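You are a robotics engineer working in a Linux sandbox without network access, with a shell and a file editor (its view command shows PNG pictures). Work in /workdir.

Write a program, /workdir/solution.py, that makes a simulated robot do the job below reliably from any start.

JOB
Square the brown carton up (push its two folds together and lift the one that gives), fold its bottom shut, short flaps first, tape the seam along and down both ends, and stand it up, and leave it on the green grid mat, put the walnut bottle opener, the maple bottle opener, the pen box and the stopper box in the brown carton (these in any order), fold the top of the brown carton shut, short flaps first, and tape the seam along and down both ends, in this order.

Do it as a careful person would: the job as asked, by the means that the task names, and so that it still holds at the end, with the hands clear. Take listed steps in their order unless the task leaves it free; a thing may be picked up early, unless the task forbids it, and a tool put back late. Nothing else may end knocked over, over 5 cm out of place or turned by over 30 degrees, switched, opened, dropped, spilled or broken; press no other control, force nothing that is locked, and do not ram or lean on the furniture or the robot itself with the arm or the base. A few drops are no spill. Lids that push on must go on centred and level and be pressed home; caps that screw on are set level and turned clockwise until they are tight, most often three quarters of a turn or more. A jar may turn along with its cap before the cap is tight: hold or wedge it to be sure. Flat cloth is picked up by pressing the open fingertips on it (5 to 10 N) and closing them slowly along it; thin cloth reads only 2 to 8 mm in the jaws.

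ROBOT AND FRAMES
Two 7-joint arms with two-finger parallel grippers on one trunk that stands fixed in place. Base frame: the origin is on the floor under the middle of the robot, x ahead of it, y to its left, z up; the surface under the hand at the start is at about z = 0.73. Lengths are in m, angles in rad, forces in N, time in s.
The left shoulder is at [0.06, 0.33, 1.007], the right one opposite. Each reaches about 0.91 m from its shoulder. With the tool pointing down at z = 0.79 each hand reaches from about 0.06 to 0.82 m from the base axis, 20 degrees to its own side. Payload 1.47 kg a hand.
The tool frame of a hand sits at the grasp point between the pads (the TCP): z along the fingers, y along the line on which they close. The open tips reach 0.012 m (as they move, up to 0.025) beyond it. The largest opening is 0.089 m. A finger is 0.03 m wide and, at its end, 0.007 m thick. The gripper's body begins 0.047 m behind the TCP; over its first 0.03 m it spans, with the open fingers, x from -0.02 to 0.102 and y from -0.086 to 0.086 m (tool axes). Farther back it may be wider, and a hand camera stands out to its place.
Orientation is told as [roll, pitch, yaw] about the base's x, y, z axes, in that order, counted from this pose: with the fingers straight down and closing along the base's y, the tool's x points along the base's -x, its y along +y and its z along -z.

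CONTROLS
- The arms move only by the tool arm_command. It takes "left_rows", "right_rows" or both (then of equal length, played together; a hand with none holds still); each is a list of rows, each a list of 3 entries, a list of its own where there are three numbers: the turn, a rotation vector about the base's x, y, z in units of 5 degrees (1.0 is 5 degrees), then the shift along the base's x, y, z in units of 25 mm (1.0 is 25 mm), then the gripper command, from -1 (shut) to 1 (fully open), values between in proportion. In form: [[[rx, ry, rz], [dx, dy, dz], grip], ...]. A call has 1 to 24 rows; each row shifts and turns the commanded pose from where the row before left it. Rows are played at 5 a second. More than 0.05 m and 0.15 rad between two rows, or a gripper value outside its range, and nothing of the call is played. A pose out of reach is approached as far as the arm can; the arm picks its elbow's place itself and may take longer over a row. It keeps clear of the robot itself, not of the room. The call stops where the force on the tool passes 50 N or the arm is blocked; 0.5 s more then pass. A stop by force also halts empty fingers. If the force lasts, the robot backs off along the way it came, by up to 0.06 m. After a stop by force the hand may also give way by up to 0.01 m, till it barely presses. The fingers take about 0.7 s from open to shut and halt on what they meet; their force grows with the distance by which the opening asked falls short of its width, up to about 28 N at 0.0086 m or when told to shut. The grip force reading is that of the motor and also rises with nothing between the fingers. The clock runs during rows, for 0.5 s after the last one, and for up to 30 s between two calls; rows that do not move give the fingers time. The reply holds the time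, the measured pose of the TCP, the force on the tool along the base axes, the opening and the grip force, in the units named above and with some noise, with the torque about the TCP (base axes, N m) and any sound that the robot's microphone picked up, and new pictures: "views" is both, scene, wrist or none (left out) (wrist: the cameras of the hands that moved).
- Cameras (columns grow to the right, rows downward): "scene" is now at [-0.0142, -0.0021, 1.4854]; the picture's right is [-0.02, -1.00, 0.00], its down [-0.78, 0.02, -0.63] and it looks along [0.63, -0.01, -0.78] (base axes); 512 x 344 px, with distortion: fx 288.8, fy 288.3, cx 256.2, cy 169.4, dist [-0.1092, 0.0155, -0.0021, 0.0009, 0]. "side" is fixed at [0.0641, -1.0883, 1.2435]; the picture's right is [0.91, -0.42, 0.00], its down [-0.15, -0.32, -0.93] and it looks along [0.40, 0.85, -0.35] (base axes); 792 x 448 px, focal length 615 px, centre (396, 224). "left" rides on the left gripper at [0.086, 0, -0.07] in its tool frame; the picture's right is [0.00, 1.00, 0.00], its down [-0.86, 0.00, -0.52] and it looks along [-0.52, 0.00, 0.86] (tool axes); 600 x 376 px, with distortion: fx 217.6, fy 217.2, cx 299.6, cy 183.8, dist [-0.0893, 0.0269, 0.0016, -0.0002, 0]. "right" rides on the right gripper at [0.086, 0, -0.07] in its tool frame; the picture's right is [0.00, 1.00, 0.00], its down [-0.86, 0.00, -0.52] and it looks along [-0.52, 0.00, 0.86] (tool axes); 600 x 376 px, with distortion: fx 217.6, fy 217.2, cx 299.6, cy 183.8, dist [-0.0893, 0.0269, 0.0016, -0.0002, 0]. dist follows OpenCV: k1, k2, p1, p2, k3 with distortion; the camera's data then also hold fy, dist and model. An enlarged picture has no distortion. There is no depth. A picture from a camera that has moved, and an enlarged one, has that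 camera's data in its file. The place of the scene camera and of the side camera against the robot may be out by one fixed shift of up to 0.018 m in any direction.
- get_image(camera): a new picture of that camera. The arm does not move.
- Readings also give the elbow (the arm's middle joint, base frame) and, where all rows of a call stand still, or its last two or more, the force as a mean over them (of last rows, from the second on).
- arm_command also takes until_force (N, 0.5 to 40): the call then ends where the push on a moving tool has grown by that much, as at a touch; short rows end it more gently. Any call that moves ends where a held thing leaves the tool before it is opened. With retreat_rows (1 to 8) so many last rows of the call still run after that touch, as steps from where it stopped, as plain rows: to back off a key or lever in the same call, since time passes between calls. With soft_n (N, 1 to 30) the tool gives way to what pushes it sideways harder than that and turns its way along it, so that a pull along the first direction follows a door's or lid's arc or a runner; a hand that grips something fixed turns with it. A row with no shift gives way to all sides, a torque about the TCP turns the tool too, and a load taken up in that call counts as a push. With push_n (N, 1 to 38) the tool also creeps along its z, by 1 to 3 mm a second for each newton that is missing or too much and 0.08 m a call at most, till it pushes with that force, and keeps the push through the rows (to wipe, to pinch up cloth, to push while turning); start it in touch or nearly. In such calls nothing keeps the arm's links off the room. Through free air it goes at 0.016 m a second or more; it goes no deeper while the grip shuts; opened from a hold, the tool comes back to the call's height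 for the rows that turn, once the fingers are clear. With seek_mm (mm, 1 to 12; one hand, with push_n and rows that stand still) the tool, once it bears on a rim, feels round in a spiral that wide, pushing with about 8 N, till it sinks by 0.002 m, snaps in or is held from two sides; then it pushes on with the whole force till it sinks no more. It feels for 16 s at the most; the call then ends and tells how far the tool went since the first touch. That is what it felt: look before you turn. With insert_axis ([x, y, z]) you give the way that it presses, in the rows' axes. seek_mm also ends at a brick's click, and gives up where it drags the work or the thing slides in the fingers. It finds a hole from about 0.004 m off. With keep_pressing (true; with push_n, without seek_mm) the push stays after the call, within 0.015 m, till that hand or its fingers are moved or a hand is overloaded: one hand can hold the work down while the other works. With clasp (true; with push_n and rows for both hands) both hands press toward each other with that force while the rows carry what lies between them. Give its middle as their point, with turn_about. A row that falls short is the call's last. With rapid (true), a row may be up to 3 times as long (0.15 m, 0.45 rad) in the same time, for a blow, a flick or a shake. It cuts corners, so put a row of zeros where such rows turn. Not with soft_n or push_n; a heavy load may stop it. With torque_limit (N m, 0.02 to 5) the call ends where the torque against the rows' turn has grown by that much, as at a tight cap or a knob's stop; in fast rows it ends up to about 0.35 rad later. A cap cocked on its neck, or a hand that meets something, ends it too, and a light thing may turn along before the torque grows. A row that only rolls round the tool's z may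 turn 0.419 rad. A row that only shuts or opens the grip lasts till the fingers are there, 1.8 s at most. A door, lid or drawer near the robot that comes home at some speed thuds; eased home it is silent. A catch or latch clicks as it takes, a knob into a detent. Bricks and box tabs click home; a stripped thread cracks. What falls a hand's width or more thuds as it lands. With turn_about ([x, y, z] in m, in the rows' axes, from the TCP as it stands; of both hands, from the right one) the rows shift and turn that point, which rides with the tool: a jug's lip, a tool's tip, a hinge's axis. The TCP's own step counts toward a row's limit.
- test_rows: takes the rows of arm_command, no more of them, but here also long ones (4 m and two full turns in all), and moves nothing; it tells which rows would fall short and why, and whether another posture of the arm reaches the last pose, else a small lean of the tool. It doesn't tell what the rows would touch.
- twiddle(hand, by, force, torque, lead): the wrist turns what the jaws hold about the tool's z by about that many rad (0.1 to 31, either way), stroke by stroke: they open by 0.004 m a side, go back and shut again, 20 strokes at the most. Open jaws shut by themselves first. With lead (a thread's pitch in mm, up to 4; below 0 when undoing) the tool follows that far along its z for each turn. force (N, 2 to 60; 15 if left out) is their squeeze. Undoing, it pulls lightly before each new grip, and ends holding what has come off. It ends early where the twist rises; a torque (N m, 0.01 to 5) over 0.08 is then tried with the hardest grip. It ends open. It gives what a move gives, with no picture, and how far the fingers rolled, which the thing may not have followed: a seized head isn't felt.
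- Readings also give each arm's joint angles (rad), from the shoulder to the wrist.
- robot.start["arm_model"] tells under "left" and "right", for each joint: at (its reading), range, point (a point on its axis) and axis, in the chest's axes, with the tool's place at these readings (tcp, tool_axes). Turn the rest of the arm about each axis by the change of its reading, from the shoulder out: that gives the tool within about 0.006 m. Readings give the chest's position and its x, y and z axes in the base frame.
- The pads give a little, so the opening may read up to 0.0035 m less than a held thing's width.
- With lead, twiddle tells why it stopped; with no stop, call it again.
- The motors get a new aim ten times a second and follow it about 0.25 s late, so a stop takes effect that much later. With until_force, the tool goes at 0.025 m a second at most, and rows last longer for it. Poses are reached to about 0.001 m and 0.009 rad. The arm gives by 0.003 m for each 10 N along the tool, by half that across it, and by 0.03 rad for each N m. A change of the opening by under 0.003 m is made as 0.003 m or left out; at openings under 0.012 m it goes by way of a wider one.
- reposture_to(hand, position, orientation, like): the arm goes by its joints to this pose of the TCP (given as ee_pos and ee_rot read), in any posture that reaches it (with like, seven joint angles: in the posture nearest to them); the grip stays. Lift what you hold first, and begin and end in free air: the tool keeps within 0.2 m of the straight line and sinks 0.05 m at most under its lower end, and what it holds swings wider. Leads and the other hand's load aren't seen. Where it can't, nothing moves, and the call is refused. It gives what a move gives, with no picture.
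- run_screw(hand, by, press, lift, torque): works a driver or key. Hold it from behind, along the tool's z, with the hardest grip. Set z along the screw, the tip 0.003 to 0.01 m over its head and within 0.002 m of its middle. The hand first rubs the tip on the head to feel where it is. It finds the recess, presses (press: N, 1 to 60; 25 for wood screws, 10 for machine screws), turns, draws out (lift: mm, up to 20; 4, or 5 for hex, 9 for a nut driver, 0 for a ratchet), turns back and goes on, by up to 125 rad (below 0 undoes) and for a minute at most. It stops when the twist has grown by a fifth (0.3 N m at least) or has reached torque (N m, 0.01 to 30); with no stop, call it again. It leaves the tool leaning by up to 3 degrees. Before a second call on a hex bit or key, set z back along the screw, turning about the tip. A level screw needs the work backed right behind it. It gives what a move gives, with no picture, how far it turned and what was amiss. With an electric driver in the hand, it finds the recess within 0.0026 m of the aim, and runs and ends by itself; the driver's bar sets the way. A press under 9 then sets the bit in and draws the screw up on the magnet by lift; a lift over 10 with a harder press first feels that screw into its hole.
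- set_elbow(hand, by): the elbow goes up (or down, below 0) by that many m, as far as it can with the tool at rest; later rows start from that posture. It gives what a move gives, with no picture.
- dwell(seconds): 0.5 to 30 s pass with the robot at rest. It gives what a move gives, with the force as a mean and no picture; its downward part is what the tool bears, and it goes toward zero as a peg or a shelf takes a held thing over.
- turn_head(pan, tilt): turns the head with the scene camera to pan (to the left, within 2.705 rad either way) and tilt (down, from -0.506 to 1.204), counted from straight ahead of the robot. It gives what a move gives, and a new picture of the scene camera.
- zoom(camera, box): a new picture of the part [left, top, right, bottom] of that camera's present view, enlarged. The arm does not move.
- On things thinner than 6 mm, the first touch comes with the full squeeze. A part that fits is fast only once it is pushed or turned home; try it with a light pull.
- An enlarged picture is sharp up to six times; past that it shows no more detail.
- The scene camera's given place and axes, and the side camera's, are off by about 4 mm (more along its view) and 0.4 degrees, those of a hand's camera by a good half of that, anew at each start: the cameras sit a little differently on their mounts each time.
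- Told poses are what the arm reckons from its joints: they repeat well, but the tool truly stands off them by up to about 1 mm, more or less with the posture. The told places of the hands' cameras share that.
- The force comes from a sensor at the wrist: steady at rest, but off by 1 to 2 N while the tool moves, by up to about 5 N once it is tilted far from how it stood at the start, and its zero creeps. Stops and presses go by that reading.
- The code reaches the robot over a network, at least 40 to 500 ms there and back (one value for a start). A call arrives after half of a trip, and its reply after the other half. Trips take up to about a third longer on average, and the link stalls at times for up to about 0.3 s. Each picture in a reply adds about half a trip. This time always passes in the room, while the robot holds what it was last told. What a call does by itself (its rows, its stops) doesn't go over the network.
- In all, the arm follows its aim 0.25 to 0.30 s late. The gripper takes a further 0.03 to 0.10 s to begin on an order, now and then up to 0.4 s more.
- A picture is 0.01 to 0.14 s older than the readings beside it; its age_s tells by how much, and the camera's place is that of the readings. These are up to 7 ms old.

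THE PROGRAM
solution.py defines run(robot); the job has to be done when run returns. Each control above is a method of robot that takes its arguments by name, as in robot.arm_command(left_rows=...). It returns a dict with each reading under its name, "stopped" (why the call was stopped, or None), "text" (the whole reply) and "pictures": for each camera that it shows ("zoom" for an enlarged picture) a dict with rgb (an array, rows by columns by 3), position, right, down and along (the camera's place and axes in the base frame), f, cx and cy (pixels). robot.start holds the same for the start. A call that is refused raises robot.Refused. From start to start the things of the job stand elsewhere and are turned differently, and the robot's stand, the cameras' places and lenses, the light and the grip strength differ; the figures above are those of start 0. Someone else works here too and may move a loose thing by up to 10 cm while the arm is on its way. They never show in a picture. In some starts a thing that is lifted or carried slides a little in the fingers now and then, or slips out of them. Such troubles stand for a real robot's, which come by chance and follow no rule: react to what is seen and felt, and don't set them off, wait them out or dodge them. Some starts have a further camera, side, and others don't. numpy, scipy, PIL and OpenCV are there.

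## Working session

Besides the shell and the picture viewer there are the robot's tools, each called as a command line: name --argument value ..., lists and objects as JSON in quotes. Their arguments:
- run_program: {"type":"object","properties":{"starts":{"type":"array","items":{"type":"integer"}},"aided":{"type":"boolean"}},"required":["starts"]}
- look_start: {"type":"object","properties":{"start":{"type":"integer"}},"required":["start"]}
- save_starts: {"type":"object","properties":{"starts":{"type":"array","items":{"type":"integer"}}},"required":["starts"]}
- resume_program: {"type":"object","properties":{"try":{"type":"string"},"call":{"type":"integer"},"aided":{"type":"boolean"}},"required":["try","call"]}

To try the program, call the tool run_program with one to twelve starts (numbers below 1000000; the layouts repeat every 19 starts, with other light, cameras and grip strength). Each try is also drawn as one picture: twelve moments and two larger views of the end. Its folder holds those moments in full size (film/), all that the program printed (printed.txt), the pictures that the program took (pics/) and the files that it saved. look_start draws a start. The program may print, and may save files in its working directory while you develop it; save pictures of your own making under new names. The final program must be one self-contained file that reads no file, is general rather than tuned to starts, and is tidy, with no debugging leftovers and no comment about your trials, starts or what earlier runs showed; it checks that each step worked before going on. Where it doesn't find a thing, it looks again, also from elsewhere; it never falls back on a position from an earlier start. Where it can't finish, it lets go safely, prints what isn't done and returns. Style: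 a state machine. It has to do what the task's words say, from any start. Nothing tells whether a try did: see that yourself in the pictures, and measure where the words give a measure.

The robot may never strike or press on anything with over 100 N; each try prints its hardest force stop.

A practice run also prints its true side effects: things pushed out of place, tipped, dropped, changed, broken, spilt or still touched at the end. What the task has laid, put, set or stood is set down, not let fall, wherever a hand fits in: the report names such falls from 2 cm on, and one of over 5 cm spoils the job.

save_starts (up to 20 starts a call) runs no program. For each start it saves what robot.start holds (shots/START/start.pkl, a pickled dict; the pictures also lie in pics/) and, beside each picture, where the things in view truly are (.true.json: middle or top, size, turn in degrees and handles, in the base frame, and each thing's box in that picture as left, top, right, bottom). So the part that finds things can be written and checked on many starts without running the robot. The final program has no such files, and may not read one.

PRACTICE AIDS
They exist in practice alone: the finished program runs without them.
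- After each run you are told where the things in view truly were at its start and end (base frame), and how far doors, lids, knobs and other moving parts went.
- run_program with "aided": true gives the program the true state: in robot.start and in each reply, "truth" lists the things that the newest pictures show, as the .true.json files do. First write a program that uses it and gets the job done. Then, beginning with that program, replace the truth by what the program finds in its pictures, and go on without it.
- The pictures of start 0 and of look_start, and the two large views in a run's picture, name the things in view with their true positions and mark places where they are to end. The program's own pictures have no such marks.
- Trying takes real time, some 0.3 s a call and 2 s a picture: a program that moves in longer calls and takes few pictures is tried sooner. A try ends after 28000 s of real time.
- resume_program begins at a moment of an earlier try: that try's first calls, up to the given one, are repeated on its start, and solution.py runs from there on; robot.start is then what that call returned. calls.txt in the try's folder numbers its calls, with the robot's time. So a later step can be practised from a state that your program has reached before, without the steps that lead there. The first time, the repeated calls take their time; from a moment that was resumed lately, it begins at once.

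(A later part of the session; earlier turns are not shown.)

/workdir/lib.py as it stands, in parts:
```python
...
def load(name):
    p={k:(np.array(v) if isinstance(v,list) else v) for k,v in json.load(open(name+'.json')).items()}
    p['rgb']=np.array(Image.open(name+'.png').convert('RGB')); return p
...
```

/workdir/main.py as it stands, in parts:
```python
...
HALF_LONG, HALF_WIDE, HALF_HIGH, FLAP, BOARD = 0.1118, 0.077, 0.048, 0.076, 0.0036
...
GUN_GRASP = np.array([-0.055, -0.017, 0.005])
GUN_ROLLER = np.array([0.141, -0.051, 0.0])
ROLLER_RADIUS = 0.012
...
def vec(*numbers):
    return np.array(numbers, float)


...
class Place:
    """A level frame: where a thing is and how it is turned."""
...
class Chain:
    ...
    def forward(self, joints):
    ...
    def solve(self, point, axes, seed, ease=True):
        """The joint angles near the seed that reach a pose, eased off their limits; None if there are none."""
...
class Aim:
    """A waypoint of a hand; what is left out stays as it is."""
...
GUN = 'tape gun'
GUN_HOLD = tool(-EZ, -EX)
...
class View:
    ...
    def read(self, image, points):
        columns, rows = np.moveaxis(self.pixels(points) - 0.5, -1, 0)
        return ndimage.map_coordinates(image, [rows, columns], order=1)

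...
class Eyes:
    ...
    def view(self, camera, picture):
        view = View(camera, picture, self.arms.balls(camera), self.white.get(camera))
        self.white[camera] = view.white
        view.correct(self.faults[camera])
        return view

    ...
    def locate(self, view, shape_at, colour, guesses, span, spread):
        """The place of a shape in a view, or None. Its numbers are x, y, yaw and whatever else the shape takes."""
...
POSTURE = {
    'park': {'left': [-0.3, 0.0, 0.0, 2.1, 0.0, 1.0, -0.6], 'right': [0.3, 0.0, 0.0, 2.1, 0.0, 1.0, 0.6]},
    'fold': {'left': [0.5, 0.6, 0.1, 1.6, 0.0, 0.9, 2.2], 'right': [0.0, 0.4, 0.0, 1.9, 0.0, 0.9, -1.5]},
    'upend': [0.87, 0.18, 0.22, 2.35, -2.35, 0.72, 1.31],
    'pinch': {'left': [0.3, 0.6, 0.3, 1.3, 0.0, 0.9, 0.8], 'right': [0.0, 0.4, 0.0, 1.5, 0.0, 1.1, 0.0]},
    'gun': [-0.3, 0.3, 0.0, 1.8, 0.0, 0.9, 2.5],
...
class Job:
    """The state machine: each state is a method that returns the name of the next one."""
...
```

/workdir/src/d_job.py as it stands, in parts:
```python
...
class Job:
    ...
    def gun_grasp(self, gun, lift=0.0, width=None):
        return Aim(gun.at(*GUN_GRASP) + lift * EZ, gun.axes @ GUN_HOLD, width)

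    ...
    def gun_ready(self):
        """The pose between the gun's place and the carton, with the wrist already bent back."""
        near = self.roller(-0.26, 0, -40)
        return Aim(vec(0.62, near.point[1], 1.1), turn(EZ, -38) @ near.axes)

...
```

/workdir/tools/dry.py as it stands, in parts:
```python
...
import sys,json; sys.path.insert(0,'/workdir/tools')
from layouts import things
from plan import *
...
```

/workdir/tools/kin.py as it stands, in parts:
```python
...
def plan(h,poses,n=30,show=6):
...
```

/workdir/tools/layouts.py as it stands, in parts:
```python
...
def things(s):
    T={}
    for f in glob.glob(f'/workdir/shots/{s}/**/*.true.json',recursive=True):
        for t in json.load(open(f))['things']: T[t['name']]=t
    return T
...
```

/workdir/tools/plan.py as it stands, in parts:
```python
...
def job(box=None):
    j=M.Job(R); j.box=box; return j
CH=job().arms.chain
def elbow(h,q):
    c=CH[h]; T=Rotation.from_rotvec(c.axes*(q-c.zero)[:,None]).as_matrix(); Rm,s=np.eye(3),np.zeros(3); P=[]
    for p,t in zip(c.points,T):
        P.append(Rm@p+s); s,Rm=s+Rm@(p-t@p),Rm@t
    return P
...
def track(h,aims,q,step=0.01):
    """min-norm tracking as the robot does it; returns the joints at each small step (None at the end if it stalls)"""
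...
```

```bash
cd /workdir && cat > tmp/q.py <<'E'
import sys; sys.path.insert(0,'/workdir/tools')
from plan import *
c=CH['right']
def path(j):
    e=-(HALF_LONG+BOARD/2+ROLLER_RADIUS); far=-e; r=j.roller
    return [r(e-0.03,-0.03,-40),r(e,-0.038,-40),r(e+.004,-.002,-25),r(e+.0055,.016,-10),r(e+.03,.014,10),r(-.04,.012,10)]+[r(a,.012,t) for a,t in zip(np.linspace(-.04,far-.022,5),np.linspace(10,65,5))]+[r(far,-.01,70),r(far,-.044,70),r(far,-.044,41),r(far+.035,.03,60)]
for x,y,z in [(0.58,-0.205,0.854),(0.596,-0.205,0.78),(0.528,-0.15,0.854),(0.528,-0.10,0.854),(0.528,-0.10,0.78),(0.55,-0.15,0.78),(0.528,-0.22,0.854)]:
    j=job(Place(x,y,z,15)); rd=j.gun_ready(); print('box',x,y,z,rd.point)
    for j1 in(-1.0,-0.7,-0.4,-0.1):
        q=c.solve(rd.point,rd.axes,np.array([j1,0.3,-0.55-1.1*j1,2.3,-0.1,-1.0,0.7]),ease=False)
        T=track('right',path(j),q); ok=T[-1] is not None; T=np.array([t for t in T if t is not None]); k=max(0,len(T)-25)
        print('  ',q,ok,'J6 %.2f %.2f'%(T[:,5].min(),T[:,5].max()),'minJ2 %.2f'%T[:,1].min(),'maxJ4 %.2f'%T[:,3].max(),'step %.2f'%np.abs(np.diff(T,axis=0)).max(),'end',T[k],elbow('right',T[k])[3])
E
time python3 tmp/q.py
```

```text
box 0.58 -0.205 0.854 [ 0.62 -0.6   1.1 ]
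   [-0.96  0.31  0.53  2.31 -0.07 -1.01  0.58] True J6 -1.63 -1.01 minJ2 -0.00 maxJ4 2.65 step 0.06 end [ 0.5   0.88  0.69  2.04  0.62 -1.62 -1.84] [ 0.26 -0.18  1.16]
   [-0.7   0.28  0.22  2.31 -0.1  -1.01  0.69] True J6 -1.59 -1.01 minJ2 -0.00 maxJ4 2.65 step 0.06 end [ 0.59  0.83  0.58  2.05  0.67 -1.58 -1.76] [ 0.25 -0.17  1.17]
   [-0.42  0.28 -0.09  2.31 -0.13 -1.02  0.79] True J6 -1.52 -1.02 minJ2 -0.00 maxJ4 2.65 step 0.06 end [ 0.74  0.77  0.4   2.07  0.74 -1.5  -1.65] [ 0.22 -0.15  1.18]
   [-0.15  0.3  -0.4   2.3  -0.16 -1.03  0.9 ] True J6 -1.42 -1.03 minJ2 -0.00 maxJ4 2.65 step 0.06 end [ 0.96  0.72  0.14  2.09  0.81 -1.41 -1.53] [ 0.19 -0.14  1.19]
box 0.596 -0.205 0.78 [ 0.62 -0.6   1.1 ]
   [-0.96  0.31  0.53  2.31 -0.07 -1.01  0.58] True J6 -1.63 -1.01 minJ2 0.31 maxJ4 2.59 step 0.05 end [ 0.63  1.04  0.48  1.93  0.57 -1.62 -1.69] [ 0.27 -0.15  1.12]
   [-0.7   0.28  0.22  2.31 -0.1  -1.01  0.69] True J6 -1.58 -1.01 minJ2 0.28 maxJ4 2.59 step 0.05 end [ 0.74  1.    0.35  1.94  0.64 -1.56 -1.59] [ 0.25 -0.13  1.12]
   [-0.42  0.28 -0.09  2.31 -0.13 -1.02  0.79] True J6 -1.50 -1.02 minJ2 0.28 maxJ4 2.59 step 0.05 end [ 0.91  0.96  0.14  1.97  0.73 -1.48 -1.46] [ 0.22 -0.11  1.13]
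   [-0.15  0.3  -0.4   2.3  -0.16 -1.03  0.9 ] True J6 -1.49 -1.03 minJ2 0.30 maxJ4 2.59 step 0.05 end [ 1.15  0.95 -0.13  2.    0.83 -1.36 -1.3 ] [ 0.18 -0.09  1.14]
box 0.528 -0.15 0.854 [ 0.62 -0.55  1.1 ]
   [-0.86  0.26  0.57  2.39  0.11 -1.06  0.5 ] True J6 -1.24 -0.08 minJ2 -1.54 maxJ4 2.77 step 0.14 end [-0.88 -1.46  1.93  2.11  1.38 -0.38 -0.96] [-0.09 -0.07  1.02]
   [-0.59  0.23  0.27  2.39  0.08 -1.05  0.6 ] True J6 -1.66 -1.05 minJ2 -0.15 maxJ4 2.77 step 0.07 end [ 0.72  0.93  0.67  1.89  0.75 -1.66 -1.88] [ 0.23 -0.13  1.15]
   [-0.3   0.22 -0.05  2.39  0.06 -1.04  0.68] True J6 -1.60 -1.04 minJ2 -0.13 maxJ4 2.77 step 0.07 end [ 0.83  0.87  0.52  1.91  0.82 -1.59 -1.8 ] [ 0.21 -0.13  1.16]
   [-0.01  0.24 -0.37  2.39  0.03 -1.04  0.76] True J6 -1.51 -1.04 minJ2 -0.12 maxJ4 2.77 step 0.07 end [ 0.99  0.81  0.31  1.93  0.92 -1.49 -1.7 ] [ 0.18 -0.11  1.17]
box 0.528 -0.1 0.854 [ 0.62 -0.5   1.1 ]
   [-0.76  0.23  0.63  2.43  0.28 -1.1   0.43] True J6 -1.64 -1.06 minJ2 -0.14 maxJ4 2.73 step 0.09 end [ 0.81  1.04  0.68  1.63  0.74 -1.61 -2.01] [ 0.22 -0.11  1.12]
   [-0.48  0.2   0.32  2.43  0.26 -1.08  0.51] True J6 -1.60 -1.07 minJ2 -0.10 maxJ4 2.73 step 0.07 end [ 0.87  1.01  0.59  1.64  0.8  -1.57 -1.96] [ 0.21 -0.1   1.13]
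   [-0.19  0.19 -0.    2.44  0.24 -1.07  0.58] True J6 -1.52 -1.07 minJ2 -0.09 maxJ4 2.73 step 0.07 end [ 0.97  0.96  0.44  1.66  0.89 -1.51 -1.89] [ 0.19 -0.1   1.14]
   [ 0.11  0.2  -0.33  2.44  0.22 -1.06  0.65] True J6 -1.50 -1.06 minJ2 -0.09 maxJ4 2.73 step 0.07 end [ 1.12  0.91  0.23  1.68  1.   -1.41 -1.79] [ 0.16 -0.09  1.15]
box 0.528 -0.1 0.78 [ 0.62 -0.5   1.1 ]
   [-0.76  0.23  0.63  2.43  0.28 -1.1   0.43] True J6 -1.66 -1.10 minJ2 0.23 maxJ4 2.72 step 0.06 end [ 0.93  1.17  0.49  1.56  0.76 -1.59 -1.85] [ 0.21 -0.08  1.08]
   [-0.48  0.2   0.32  2.43  0.26 -1.08  0.51] True J6 -1.60 -1.08 minJ2 0.20 maxJ4 2.72 step 0.06 end [ 1.01  1.14  0.38  1.57  0.84 -1.54 -1.79] [ 0.2  -0.08  1.09]
   [-0.19  0.19 -0.    2.44  0.24 -1.07  0.58] True J6 -1.58 -1.07 minJ2 0.19 maxJ4 2.72 step 0.06 end [ 1.12  1.1   0.22  1.59  0.94 -1.46 -1.7 ] [ 0.17 -0.07  1.09]
   [ 0.11  0.2  -0.33  2.44  0.22 -1.06  0.65] True J6 -1.66 -1.06 minJ2 0.20 maxJ4 2.72 step 0.06 end [ 1.29  1.08 -0.01  1.62  1.07 -1.34 -1.61] [ 0.14 -0.06  1.1 ]
box 0.55 -0.15 0.78 [ 0.62 -0.55  1.1 ]
   [-0.86  0.26  0.57  2.39  0.11 -1.06  0.5 ] True J6 -1.66 -1.06 minJ2 0.26 maxJ4 2.69 step 0.06 end [ 0.79  1.1   0.5   1.78  0.69 -1.63 -1.76] [ 0.24 -0.11  1.1 ]
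   [-0.59  0.23  0.27  2.39  0.08 -1.05  0.6 ] True J6 -1.62 -1.05 minJ2 0.23 maxJ4 2.69 step 0.06 end [ 0.88  1.06  0.39  1.79  0.76 -1.58 -1.68] [ 0.22 -0.1   1.11]
   [-0.3   0.22 -0.05  2.39  0.06 -1.04  0.68] True J6 -1.53 -1.04 minJ2 0.22 maxJ4 2.69 step 0.06 end [ 1.02  1.02  0.21  1.81  0.86 -1.5  -1.58] [ 0.19 -0.09  1.12]
   [-0.01  0.24 -0.37  2.39  0.03 -1.04  0.76] True J6 -1.60 -1.04 minJ2 0.23 maxJ4 2.69 step 0.06 end [ 1.23  0.99 -0.04  1.84  0.98 -1.37 -1.46] [ 0.15 -0.07  1.12]
box 0.528 -0.22 0.854 [ 0.62 -0.62  1.1 ]
   [-0.99  0.33  0.52  2.28 -0.11 -0.99  0.6 ] True J6 -1.18 -0.42 minJ2 -1.40 maxJ4 2.83 step 0.07 end [-0.82 -1.38  1.91  2.46  0.85 -0.53 -0.43] [-0.1  -0.08  1.05]
   [-0.73  0.3   0.21  2.28 -0.15 -1.    0.72] True J6 -1.66 -1.00 minJ2 -0.22 maxJ4 2.83 step 0.09 end [ 0.68  0.76  0.55  2.2   0.77 -1.66 -1.66] [ 0.23 -0.16  1.19]
   [-0.45  0.3  -0.1   2.28 -0.18 -1.01  0.82] True J6 -1.66 -1.01 minJ2 -0.18 maxJ4 2.83 step 0.06 end [ 0.68  0.76  0.55  2.2   0.77 -1.66 -1.66] [ 0.23 -0.16  1.19]
   [-0.19  0.32 -0.41  2.27 -0.2  -1.03  0.93] True J6 -1.60 -1.03 minJ2 -0.17 maxJ4 2.83 step 0.06 end [ 0.82  0.71  0.39  2.22  0.83 -1.59 -1.58] [ 0.2  -0.15  1.2 ]
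real	0m1.749s
user	0m1.900s
sys	0m0.044s
```

```bash
cd /workdir && cat tools/layouts.py | head -30; cat > tmp/q.py <<'E'
import sys; sys.path.insert(0,'/workdir/tools')
from plan import *
import json,glob
c=CH['right']
for s in range(19):
    T={}
    for f in glob.glob(f'shots/{s}/pics/*.true.json'):
        d=json.load(open(f)); 
        for t in (d if isinstance(d,list) else d.get('things',d.get('truth'))): T[t['name']]=t
    g=T['red tape gun']; m=T['green grid mat']['top']
    j=job(); j.mat=Place(*m,0); j.box=Place(np.clip(0.55,m[0]-0.06,m[0]+0.04),np.clip(-0.15,m[1]-0.04,m[1]+0.07),0.854,15)
    gun=Place(*g['centre'],g['yaw']); ab=j.gun_grasp(gun,0.16); rd=j.gun_ready()
    q0=c.solve(ab.point,ab.axes,np.array(POSTURE['gun']))
    q0=track('right',[Aim(vec(0.58,rd.point[1],1.0))],q0)[-1]
    q1=c.solve(rd.point,rd.axes,np.array([-0.4,0.26,-0.08,2.35,0,-1.03,0.75]))
    P=[c.forward(q0+(q1-q0)*k)[:2] for k in np.linspace(0,1,21)]; p=np.array([x[0] for x in P]); a,b=p[0],p[-1]
    t=np.clip((p-a)@(b-a)/((b-a)@(b-a)),0,1); dev=np.linalg.norm(p-a-t[:,None]*(b-a),axis=1).max()
    nose=np.array([x[0]+x[1]@GUN_HOLD.T@(GUN_ROLLER-GUN_GRASP) for x in P])
    print(s,np.array(g['centre']),g['yaw'],q0,q1,'dev %.3f'%dev,'minz %.3f'%p[:,2].min(),'nose z %.2f x %.2f ymax-boxy %.2f'%(nose[:,2].min(),nose[:,0].max(),nose[:,1].max()-j.box.point[1]))
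E
python3 tmp/q.py
```

```text
import sys; sys.path.insert(0,'/workdir')
from lib import *
import glob,pickle
def things(s):
    T={}
    for f in glob.glob(f'/workdir/shots/{s}/**/*.true.json',recursive=True):
        for t in json.load(open(f))['things']: T[t['name']]=t
    return T
if __name__=='__main__':
    T=things(0)
    for n,t in T.items():
        if 'carton ' not in n: print(n,{k:v for k,v in t.items() if k not in('name','box')})
    S=330; ims=[]
    for s in range(19):
        T=things(s); im=np.full((330,400,3),255,np.uint8)
        px=lambda p:(int(170-p[1]*S),int(320-(p[0]-0.1)*S))
        def rect(c,yaw,a,b,col,off=(0,0)):
            R=Rz(yaw)[:2,:2]; P=[np.array(c[:2])+R@(A(i*a/2,j*b/2)+off) for i,j in((1,1),(1,-1),(-1,-1),(-1,1))]
            cv2.polylines(im,[np.array([px(p) for p in P])],True,col,1)
        m=T['green grid mat']; rect(m['top'],0,0.3,0.45,(0,150,0))
        c=T['brown carton']; rect(c['centre'],c['yaw']+90,0.244,0.37,(0,100,200),A(0,-0.075))
        for n,t in T.items():
            if 'gun' in n: rect(t['centre'],t['yaw'],0.306,0.126,(0,0,255)); rect(t['centre'],t['yaw'],0.13,0.02,(0,0,255),A(-0.088,-0.017))
            elif any(k in n for k in('opener','pen box','stopper box')) and 'goal' not in n: rect(t['centre'],t['yaw'],t['size'][0],t['size'][1],(255,0,0) if 'stopper' not in n else (0,0,120))
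        cv2.circle(im,px(A(0.06,0.33)),int(0.7*S),(200,200,200),1)
        cv2.putText(im,str(s),(5,20),0,0.7,(0,0,0),2); ims.append(im[30:300]); cv2.putText(ims[-1],str(s),(5,20),0,0.7,(0,0,0),2)
        print(s,np.round(m['top'],3),np.round(c['centre'],3),c['yaw'],[n for n in T if 'gun' in n])
    ims.append(ims[0]*0)
    cv2.imwrite('/workdir/tmp/lay.png',np.vstack([np.hstack(ims[i:i+4]) for i in range(0,20,4)]))Traceback (most recent call last):
  File "/workdir/tmp/q.py", line 10, in <module>
    g=T['red tape gun']; m=T['green grid mat']['top']
      ~^^^^^^^^^^^^^^^^
KeyError: 'red tape gun'
```

```bash
cd /workdir && python3 - <<'E'
s=open('tmp/q.py').read()
s=s.replace("""    T={}
    for f in glob.glob(f'shots/{s}/pics/*.true.json'):
        d=json.load(open(f)); 
        for t in (d if isinstance(d,list) else d.get('things',d.get('truth'))): T[t['name']]=t
""","    T=things(s)\n").replace("import json,glob","from layouts import things").replace("g=T['red tape gun']","g=[t for n,t in T.items() if 'gun' in n][0]")
open('tmp/q.py','w').write(s)
E
python3 tmp/q.py; python3 tools/layouts.py | tail -19 | cut -c1-150
```

```text
0 [ 0.588 -0.16   0.73 ] [ 0.532 -0.108  0.732] -69.0 []
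1 [ 0.538 -0.21   0.73 ] [ 0.494 -0.11   0.732] -74.0 ['red tape gun']
2 [ 0.638 -0.26   0.73 ] [ 0.638 -0.185  0.732] -90.0 []
3 [ 0.538 -0.11   0.73 ] [ 0.53  -0.025  0.732] -68.0 []
4 [ 0.538 -0.06   0.73 ] [0.538 0.015 0.732] -90.0 []
5 [ 0.538 -0.21   0.73 ] [ 0.538 -0.135  0.732] -90.0 []
6 [ 0.538 -0.21   0.73 ] [ 0.548 -0.13   0.732] -67.0 ['red tape gun']
7 [ 0.638 -0.11   0.73 ] [ 0.656 -0.108  0.732] -74.0 ['red tape gun']
8 [ 0.588 -0.16   0.73 ] [ 0.506 -0.077  0.732] -78.0 []
9 [ 0.538 -0.26   0.73 ] [ 0.545 -0.201  0.732] -94.0 []
10 [ 0.488 -0.06   0.73 ] [0.488 0.015 0.732] -90.0 ['red tape gun']
11 [ 0.538 -0.06   0.73 ] [0.538 0.015 0.732] -90.0 []
12 [ 0.538 -0.26   0.73 ] [ 0.538 -0.185  0.732] -90.0 ['red tape gun']
13 [ 0.588 -0.11   0.73 ] [ 0.569 -0.078  0.732] -110.0 []
14 [ 0.538 -0.21   0.73 ] [ 0.586 -0.155  0.732] -87.0 ['red tape gun']
15 [ 0.588 -0.21   0.73 ] [ 0.588 -0.135  0.732] -90.0 []
16 [ 0.538 -0.16   0.73 ] [ 0.514 -0.198  0.732] -82.0 []
17 [ 0.538 -0.21   0.73 ] [ 0.558 -0.138  0.732] -100.0 []
18 [ 0.638 -0.16   0.73 ] [ 0.569 -0.18   0.732] -88.0 []Traceback (most recent call last):
  File "/workdir/tmp/q.py", line 7, in <module>
    g=[t for n,t in T.items() if 'gun' in n][0]; m=T['green grid mat']['top']
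      ~~~~~~~~~~~~~~~~~~~~~~~~~~~~~~~~~~~~~~^^^
IndexError: list index out of range
```

```bash
cd /workdir && python3 - <<'E'
s=open('tmp/q.py').read()
s=s.replace("g=[t for n,t in T.items() if 'gun' in n][0]; m=T['green grid mat']['top']","m=T['green grid mat']['top']; g=T.get('red tape gun',dict(centre=[m[0]+(-0.05,0.08)[s%2],m[1]-0.33,0.759],yaw=(-17,30,5)[s%3]))")
open('tmp/q.py','w').write(s)
E
python3 tmp/q.py
```

```text
numpy/linalg/_linalg.py:2431: RuntimeWarning: invalid value encountered in det
  r = _umath_linalg.det(a, signature=signature)
Traceback (most recent call last):
  File "/workdir/tmp/q.py", line 11, in <module>
    q0=track('right',[Aim(vec(0.58,rd.point[1],1.0))],q0)[-1]
       ~~~~~^^^^^^^^^^^^^^^^^^^^^^^^^^^^^^^^^^^^^^^^^^^^^
  File "/workdir/tools/plan.py", line 31, in track
    w=turn_vector(R1@R0.T); n=int(max(np.linalg.norm(p1-p0)/step,np.linalg.norm(w)/0.04))+1
  File "/workdir/main.py", line 65, in turn_vector
    return Rotation.from_matrix(rotation).as_rotvec()
           ~~~~~~~~~~~~~~~~~~~~^^^^^^^^^^
  File "scipy/spatial/transform/_rotation.pyx", line 1159, in scipy.spatial.transform._rotation.Rotation.from_matrix
numpy.linalg.LinAlgError: SVD did not converge
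```

```bash
cd /workdir && cat tools/dry.py
```

```text
"""kinematic dry run: spare reach and wrist roll per state"""
import sys,json; sys.path.insert(0,'/workdir/tools')
from layouts import things
from plan import *
from dev import tplace
import dev
class Fake:
    class Refused(Exception): pass
    def __init__(s,S):
        s.start=S; s.r={k:v for k,v in S.items() if k!='pictures'}; s.r.update(stopped=None,text='heard: rip snap'); s.pose={h:(np.array(S[h+'_ee_pos']),HAND_DOWN) for h in HANDS}; s.q={h:np.array(S[h+'_joint angles']) for h in HANDS}; s.bad={}; s.state=''
    def note(s,k,v):
        fr=sys._getframe(1)
        while not isinstance(fr.f_locals.get('self'),M.Job): fr=fr.f_back
        J=fr.f_locals['self']; k=f"{s.state}{J.waiting[0][:3] if s.state in('stow','pick') else '^'*J.upright}:{fr.f_lineno} {k}"; s.bad[k]=min(s.bad.get(k,9),v)
    def put(s,h,p,R,seed=None):
        s.pose[h]=p,R; sp=REACH-np.linalg.norm(p-WRIST*R[:,2]-CH[h].points[1])
        if sp<0.008: s.note(h[0]+'reach',sp)
        q=CH[h].solve(p,R,s.q[h] if seed is None else np.array(seed),ease=seed is not None)
        if q is None:
            if sp>0.008: s.note(h[0]+'IK',0)
        else:
            s.q[h]=q; m=np.minimum(q-CH[h].low,CH[h].high-q)
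            if m[6]<0.15: s.note(h[0]+'J7',m[6])
        s.r[h+'_ee_pos']=p; s.r[h+'_ee_rot']=Rotation.from_matrix(R@HAND_DOWN).as_euler('xyz'); s.r[h+'_joint angles']=s.q[h]
    def arm_command(s,**k):
        for h in HANDS:
            p,R=s.pose[h]; rows=k.get(h+'_rows',[])
            for i,(t,d,g) in enumerate(rows):
                p=p+np.array(d)*0.025; R=turn(t,5)@R
                if i%3==2 or i==len(rows)-1: s.put(h,p,R)
                s.r[h+'_gripper_width']=(g+1)/2*WIDEST
            out=unit((s.pose[h][0]-s.pose[HANDS[h=='left']][0])); s.r[h+'_ft_force']=out*(s.n if s.state=='turn_over' else 0)
        s.n=getattr(s,'n',0)+3*(s.state=='turn_over'); s.r['stopped']='touch' if 'until_force' in k and s.state not in() and k['until_force']<4.5 else None
        return dict(s.r)
    def reposture_to(s,hand,position,orientation,like):
        s.put(hand,np.array(position),Rotation.from_euler('xyz',orientation).as_matrix()@HAND_DOWN,like); s.r['stopped']=None; return dict(s.r)
GUNS=json.load(open('/workdir/tools/guns.json'))
def dry(n):
    T=things(n); r=Fake(pickle.load(open(f'/workdir/shots/{n}/start.pkl','rb'))); r.n=0; m=T['green grid mat']['top']; t=T['brown carton']
    g=T.get('red tape gun') or (dict(centre=GUNS[str(n)][:3],yaw=GUNS[str(n)][3]) if str(n) in GUNS else dict(centre=[m[0]+.024,m[1]-.313,.759],yaw=5))
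    class E:
        def __init__(s,*a): s.first=True
        def __getattr__(s,k): return lambda *a,**kw:None
        def calibrate(s,v): return Place(*m,0)
        def good(s,name,guess,span=None,**k): return tplace(T[name]) if span else guess
        def gun(s,*a,**k): return Place(*g['centre'],g['yaw'])
        def flat_carton(s,guess,*a):
            if s.first: s.first=False; return Place(*t['centre'][:2],TABLE,t['yaw']+90)
            return getattr(j,'dry_goal',None) or guess
        def lying_carton(s,guess): return guess
        def standing_carton(s,guess,*a,**k): return guess
    M.Eyes=E; M.Arms.press=lambda s,*a:0.008; j=M.Job(r); st='survey'; seq=[]
    try:
        while st!='stop':
            r.state=st; old=st; st=getattr(j,st)()
            if old==st=='make_room': st='square'; seq.append('drag')
            if st=='fetch': seq.append('fetch '+j.waiting[0][:3])
    except Trouble as e: seq.append(f'TROUBLE {r.state} {e}')
    print(n,np.round(j.box.point[:2],3),seq,'; '.join(f'{k} {v:.3f}' for k,v in r.bad.items() if 'reach' in k or '-v' in sys.argv),flush=True)
if __name__=='__main__':
    for n in (list(map(int,[a for a in sys.argv[1:] if a!='-v'])) or range(19)): dry(n)
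```

```bash
cd /workdir && D=runs/045_start2 W=330 tools/lg turn_over | sed -n '1,14p'; D=runs/045_start2 W=200 tools/lg turn_over | sed -n '/^190/,/^200/p'; grep -c . runs/045_start2/log.txt; grep -h "left the tool" runs/*/log.txt | cut -c1-60
```

```text
== turn_over
   see standing carton scene 1 q0.92 [90, 90, 90, 90, 90] err [ 0.4 -0.3] -0.1 sh90
136 turn_over:1090 t349 L[0.541 -0.013 0.952] F[-0.4 0.1 -1.2] w45 q[0.7 0.2 -0.3 2.2 1.7 1.0 -2.3] e[0.16 0.27 1.28] 
137 turn_over:1090 t356 R[0.625 -0.401 0.953] F[0.9 1.5 -2.8] w50 q[-0.7 1.0 0.5 0.9 0.6 1.9 -2.1] e[0.28 -0.49 1.12] 
138 turn_over:1092 t358 L[0.552 -0.064 0.853] F[-0.7 0.2 -0.8] w60 R[0.615 -0.35 0.853] F[1.0 1.5 -2.7] w60 
139 turn_over:1095 t360 L[0.555 -0.072 0.853] F[-1.8 3.5 -0.1] w60 R[0.613 -0.343 0.853] F[2.4 -1.8 -3.4] w60 bb90 fb90 lb89 lw89 rb89 c[0.508, -0.224, 0.854] y-78.0 t90
140 turn_over:1095 t362 L[0.556 -0.072 0.853] F[-2.7 6.3 0.7] w60 R[0.614 -0.343 0.853] F[2.6 -4.5 -3.4] w61 
141 turn_over:1095 t364 L[0.558 -0.072 0.853] F[-2.1 7.7 0.8] w61 R[0.613 -0.343 0.853] F[2.7 -7.1 -2.7] w60 bb90 fb90 lb89 lw89 rb89 c[0.511, -0.224, 0.854] y-78.0 t90
142 turn_over:1102 t367 L[0.532 -0.058 0.914] F[-1.3 2.0 -1.3] w60 R[0.6 -0.325 0.914] F[1.5 -0.1 -3.8] w58 bb90 fb90 lb89 lw89 rb89 c[0.502, -0.21, 0.954] y-74.0 t122 stopped in row 9 (right hand): the held thing left the tool; the commanded pose is now the
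143 turn_over:1102 t372 L[0.519 -0.064 0.928] F[-4.0 9.1 -2.2] w61 R[0.584 -0.333 0.937] F[3.5 -7.3 -2.9] w59 bb90 fb90 lb89 lw89 rb89 c[0.624, -0.18, 0.966] y-76.0 t118
144 turn_over:1102 t378 L[0.563 -0.061 0.844] F[-5.1 9.1 -1.1] w60 R[0.633 -0.327 0.846] F[5.6 -9.0 -1.9] w59 bb90 fb90 lb89 lw89 rb89 c[0.669, -0.177, 0.795] y-76.0 t67
145 turn_over:1103 t380 L[0.562 -0.061 0.816] F[-5.5 8.8 1.5] w61 R[0.633 -0.328 0.818] F[2.9 -9.3 0.7] w59 bb90 fb90 lb89 lw89 rb89 c[0.671, -0.176, 0.777] y-76.0 t73
146 turn_over:1104 t382 L[0.559 -0.05 0.814] F[-0.7 0.0 -0.7] w60 R[0.634 -0.335 0.814] F[0.7 0.8 -1.4] w58 bb90 fb90? lb89 lw89 rb89 c[0.676, -0.171, 0.78] y-75.0 t90
147 turn_over:1105 t384 L[0.55 -0.021 1.034] F[-0.8 -0.2 -0.5] w60 R[0.642 -0.364 1.034] F[1.1 0.6 -1.5] w58 
190 stow:1212 t490 L[0.571 0.137 0.98] F[-0.4 -0.2 -0.6] w52 
== pick
191 pick:1157 t494 L[0.572 0.136 0.98] F[-0.4 -0.4 -0.5] w70 
192 pick:1158 t495 L[0.502 0.005 0.868] F[-0.1 0.0 -0.7] w70 
   see walnut bottle opener left 1 q0.91 [] err [-1.   0.2] -0.1 sh90
194 pick:1161 t500 L[0.551 0.006 0.76] F[-0.5 -0.1 -0.6] w42 
195 pick:1165 t502 L[0.534 0.005 0.867] F[-0.7 -0.1 -1.5] w42 
196 pick:1166 t503 L[0.556 0.085 0.935] F[-0.5 -0.3 -1.0] w0  heard: thud stopped in row 4 (left hand): the held thing left the tool; the commanded pose is now the 
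197 pick:1166 t504 L[0.572 0.137 0.98] F[-0.7 -0.3 -0.5] w0 
== stow
   see standing carton scene 1 q0.96 [90, -1, -1, 0, 1] err [ 1.2 -0.2] -0.1 sh90
199 stow:1207 t509 L[0.573 0.138 0.98] F[-0.5 -0.4 -0.5] w0 
200 stow:1208 t512 L[0.609 -0.208 0.986] F[-0.5 -0.5 -0.6] w0 
296
59 long_flaps:456 t156 R[0.619 -0.236 0.972] F[-0.7 2.3 9.6]
TROUBLE a move was stopped: stopped in row 9 (right hand): t
278 after:16 t711 L[0.556 -0.152 0.875] F[-0.4 0.6 0.1] w45 
TROUBLE a move was stopped: stopped in row 3 (left hand): th
24 make_room:792 t39 R[0.611 -0.272 0.838] F[0.1 0.4 -0.1] w
24 make_room:792 t34 R[0.682 -0.142 0.835] F[-0.2 0.3 -0.3] 
25 make_room:804 t40 R[0.618 -0.271 0.834] F[0.1 0.1 -0.1] w
142 turn_over:1102 t367 L[0.532 -0.058 0.914] F[-1.3 2.0 -1.
196 pick:1166 t503 L[0.556 0.085 0.935] F[-0.5 -0.3 -1.0] w0
```

```bash
cd /workdir && cat tools/guns.json; cat > tmp/q.py <<'E'
import sys; sys.path.insert(0,'/workdir/tools')
from plan import *
from layouts import things
import json
G={}
for s in range(19):
    S=pickle.load(open(f'shots/{s}/start.pkl','rb')); T=things(s); m=T['green grid mat']['top']
    class R: start=S; Refused=Exception
    j=M.Job(R); best=None
    for cam in('right','scene'):
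        v=j.eyes.view(cam,S['pictures'][cam]); 
        g=j.eyes.locate(v,gun_shape,GUN,[vec(m[0],m[1]-0.35,y) for y in range(-60,61,5)],(0.2,0.2),(8,))
        if g and (best is None or g.score>best.score): best=g
    t=T.get('red tape gun')
    p=best.place; G[s]=[*np.round(p.point[:2],3),0.759,round(p.yaw)]
    print(s,np.round(m[:2],3),'q%.2f'%best.score,np.round(p.point[:2],3),round(p.yaw),'rel',np.round(p.point[:2]-m[:2],3),t and (t['centre'],t['yaw']))
json.dump(G,open('tmp/guns.json','w'))
E
python3 tmp/q.py
```

```text
{"2":[0.662,-0.573,0.759,5]}
0 [ 0.588 -0.16 ] q0.85 [ 0.721 -0.486] 3 rel [ 0.133 -0.326] None
1 [ 0.538 -0.21 ] q0.77 [ 0.61  -0.558] 12 rel [ 0.072 -0.348] ([0.611, -0.561, 0.759], 12.0)
2 [ 0.638 -0.26 ] q0.79 [ 0.666 -0.568] 6 rel [ 0.028 -0.308] None
3 [ 0.538 -0.11 ] q0.85 [ 0.589 -0.379] 5 rel [ 0.051 -0.269] None
4 [ 0.538 -0.06 ] q0.77 [ 0.564 -0.368] 6 rel [ 0.026 -0.308] None
5 [ 0.538 -0.21 ] q0.83 [ 0.564 -0.524] 5 rel [ 0.026 -0.314] None
6 [ 0.538 -0.21 ] q0.81 [ 0.538 -0.479] -4 rel [ 0.    -0.269] ([0.538, -0.48, 0.759], -4.0)
7 [ 0.638 -0.11 ] q0.68 [ 0.654 -0.438] -17 rel [ 0.016 -0.328] ([0.651, -0.436, 0.759], -17.0)
8 [ 0.588 -0.16 ] q0.77 [ 0.659 -0.416] 9 rel [ 0.071 -0.256] None
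9 [ 0.538 -0.26 ] q0.76 [ 0.56  -0.558] 0 rel [ 0.022 -0.298] None
10 [ 0.488 -0.06 ] q0.78 [ 0.511 -0.366] 5 rel [ 0.023 -0.306] ([0.512, -0.373, 0.759], 5.0)
11 [ 0.538 -0.06 ] q0.73 [ 0.565 -0.372] 5 rel [ 0.027 -0.312] None
12 [ 0.538 -0.26 ] q0.75 [ 0.564 -0.578] 5 rel [ 0.026 -0.318] ([0.562, -0.573, 0.759], 5.0)
13 [ 0.588 -0.11 ] q0.82 [ 0.609 -0.431] 9 rel [ 0.021 -0.321] None
14 [ 0.538 -0.21 ] q0.82 [ 0.569 -0.492] 30 rel [ 0.031 -0.282] ([0.572, -0.496, 0.759], 30.0)
15 [ 0.588 -0.21 ] q0.77 [ 0.612 -0.518] 5 rel [ 0.024 -0.308] None
16 [ 0.538 -0.16 ] q0.74 [ 0.56 -0.5 ] -15 rel [ 0.022 -0.34 ] None
17 [ 0.538 -0.21 ] q0.75 [ 0.558 -0.524] 5 rel [ 0.02  -0.314] None
18 [ 0.638 -0.16 ] q0.84 [ 0.654 -0.501] 0 rel [ 0.016 -0.341] None
```

```bash
cd /workdir && cp tmp/guns.json tools/guns.json
cat > tmp/q.py <<'E'
import sys; sys.path.insert(0,'/workdir/tools')
from plan import *
from layouts import things
import json
c=CH['right']; G=json.load(open('tools/guns.json'))
for s in range(19):
    T=things(s); m=T['green grid mat']['top']; g=G[str(s)]
    j=job(); j.mat=Place(*m,0); j.box=Place(np.clip(0.55,m[0]-0.06,m[0]+0.04),np.clip(-0.15,m[1]-0.04,m[1]+0.07),0.854,15)
    gun=Place(*g); ab=j.gun_grasp(gun,0.16); rd=j.gun_ready()
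    q0=c.solve(ab.point,ab.axes,np.array(POSTURE['gun']))
    if q0 is None: print(s,g,'none'); continue
    qa=q0; T=track('right',[j.gun_grasp(gun),j.gun_grasp(gun,0.1),Aim(vec(0.58,rd.point[1],1.0))],q0); q0=T[-1]
    if q0 is None: print(s,g,qa,'stall'); continue
    q1=c.solve(rd.point,rd.axes,np.array([-0.4,0.26,-0.08,2.35,0,-1.03,0.75]))
    P=[c.forward(q0+(q1-q0)*k)[:2] for k in np.linspace(0,1,21)]; p=np.array([x[0] for x in P]); a,b=p[0],p[-1]
    t=np.clip((p-a)@(b-a)/((b-a)@(b-a)),0,1); dev=np.linalg.norm(p-a-t[:,None]*(b-a),axis=1).max()
    nose=np.array([x[0]+x[1]@GUN_HOLD.T@(GUN_ROLLER-GUN_GRASP) for x in P])
    print(s,g[3],qa,'J7max %.2f'%np.array(T)[:,6].max(),q0,'dev %.3f'%dev,'minz %.3f'%p[:,2].min(),'nose z %.2f x %.2f y-boxy %.2f'%(nose[:,2].min(),nose[:,0].max(),nose[:,1].max()-j.box.point[1]))
E
python3 tmp/q.py
```

```text
0 3 [ 0.0479  0.6454 -0.4782  1.3293  0.2974  1.237   2.6444] J7max 2.64 [ 0.0655  0.349  -0.5643  1.554   0.1912  1.2942  2.5655] dev 0.104 minz 0.980 nose z 0.97 x 0.82 y-boxy -0.26
1 12 [-0.3352  0.344  -0.1592  1.7263  0.0608  1.0761  2.4181] J7max 2.50 [-0.281   0.3067 -0.1408  1.5573  0.0442  1.2807  2.5042] dev 0.100 minz 0.985 nose z 0.97 x 0.82 y-boxy -0.24
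2 6 [-0.2437  0.529  -0.2588  1.4623  0.1408  1.1685  2.513 ] J7max 2.51 [-0.2392  0.3785 -0.2813  1.4679  0.1063  1.3102  2.508 ] dev 0.103 minz 0.985 nose z 0.97 x 0.82 y-boxy -0.26
3 5 [ 0.0701  0.0838 -0.2231  2.0721  0.0227  0.9879  2.8891] J7max 2.89 [-0.1304  0.3179 -0.322   1.5565  0.1032  1.2841  2.5878] dev 0.100 minz 0.984 nose z 0.97 x 0.82 y-boxy -0.25
4 6 [-0.1542 -0.0001  0.0203  2.1701  0.0006  0.9716  2.9021] J7max 2.91 [-0.2639  0.2417 -0.0579  1.6435  0.0145  1.2568  2.7124] dev 0.104 minz 0.986 nose z 0.97 x 0.83 y-boxy -0.21
5 5 [-0.2784  0.1429 -0.1756  1.9978  0.0296  1.0032  2.5862] J7max 2.62 [-0.2654  0.3075 -0.1596  1.5573  0.0501  1.2809  2.6225] dev 0.100 minz 0.985 nose z 0.97 x 0.82 y-boxy -0.24
6 -4 [-0.3054 -0.0101 -0.0615  2.1816 -0.0003  0.97    2.8443] J7max 2.84 [-0.3347  0.3049 -0.0767  1.5575  0.024   1.2801  2.7967] dev 0.100 minz 0.985 nose z 0.97 x 0.83 y-boxy -0.24
7 -17 [ 0.835   0.7713 -1.3589  1.7423  0.7852  1.3007  2.7334] J7max 2.73 [ 0.5431  0.7196 -1.363   1.5152  0.7045  1.4768  2.6043] dev 0.162 minz 0.923 nose z 0.94 x 0.79 y-boxy -0.26
8 9 [ 0.1251  0.3517 -0.375   1.7387  0.1437  1.0782  2.6872] J7max 2.69 [-0.0305  0.331  -0.4443  1.5554  0.1459  1.2883  2.4902] dev 0.102 minz 0.983 nose z 0.97 x 0.82 y-boxy -0.25
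9 0 [-0.2835  0.1716 -0.2321  1.9637  0.0464  1.0114  2.6046] J7max 2.63 [-0.2898  0.3736 -0.2171  1.4684  0.0814  1.3085  2.6282] dev 0.102 minz 0.986 nose z 0.97 x 0.82 y-boxy -0.26
10 5 [-0.6206 -0.1943  0.4601  2.3572  0.1051  0.9616  2.8257] J7max 3.05 [-0.6776  0.2608  0.4169  1.6424 -0.1099  1.2615  2.8148] dev 0.111 minz 0.984 nose z 0.97 x 0.83 y-boxy -0.20
11 5 [-0.1456  0.0032  0.0051  2.1663  0.0006  0.9721  2.913 ] J7max 2.92 [-0.2528  0.2419 -0.0705  1.6435  0.0177  1.2568  2.7276] dev 0.104 minz 0.986 nose z 0.97 x 0.83 y-boxy -0.22
12 5 [-0.3608  0.226  -0.1929  1.8909  0.0501  1.0294  2.4795] J7max 2.55 [-0.3289  0.3708 -0.1678  1.4686  0.0626  1.3074  2.5527] dev 0.102 minz 0.986 nose z 0.97 x 0.82 y-boxy -0.26
13 9 [-0.0359  0.1881 -0.2265  1.9421  0.0496  1.0166  2.6998] J7max 2.70 [-0.1642  0.3145 -0.2811  1.5567  0.0896  1.2831  2.5269] dev 0.100 minz 0.984 nose z 0.97 x 0.82 y-boxy -0.25
14 30 [-0.3796  0.1811 -0.0322  1.9458  0.0068  1.0149  2.2032] J7max 2.21 [-0.3751  0.3043 -0.0286  1.5575  0.0089  1.28    2.2132] dev 0.100 minz 0.985 nose z 0.97 x 0.79 y-boxy -0.24
15 5 [-0.1698  0.2809 -0.2533  1.8211  0.0803  1.0495  2.6006] J7max 2.60 [-0.1833  0.3129 -0.2581  1.5569  0.082   1.2826  2.6017] dev 0.100 minz 0.985 nose z 0.97 x 0.82 y-boxy -0.25
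16 -15 [ 0.0697  0.069  -0.4488  2.0959  0.0358  0.9838  3.0054] J7max 3.01 [-0.0183  0.3329 -0.4593  1.5553  0.1513  1.2889  2.9055] dev 0.102 minz 0.982 nose z 0.97 x 0.83 y-boxy -0.25
17 5 [-0.2918  0.1254 -0.166   2.0197  0.0246  0.9984  2.5844] J7max 2.62 [-0.2753  0.307  -0.1477  1.5573  0.0464  1.2808  2.625 ] dev 0.100 minz 0.985 nose z 0.97 x 0.82 y-boxy -0.24
18 0 [ 0.0573  0.4083 -0.4664  1.6775  0.2014  1.1036  2.6743] J7max 2.67 [ 0.0166  0.3391 -0.5028  1.5548  0.1675  1.2909  2.6332] dev 0.102 minz 0.982 nose z 0.97 x 0.82 y-boxy -0.25
```

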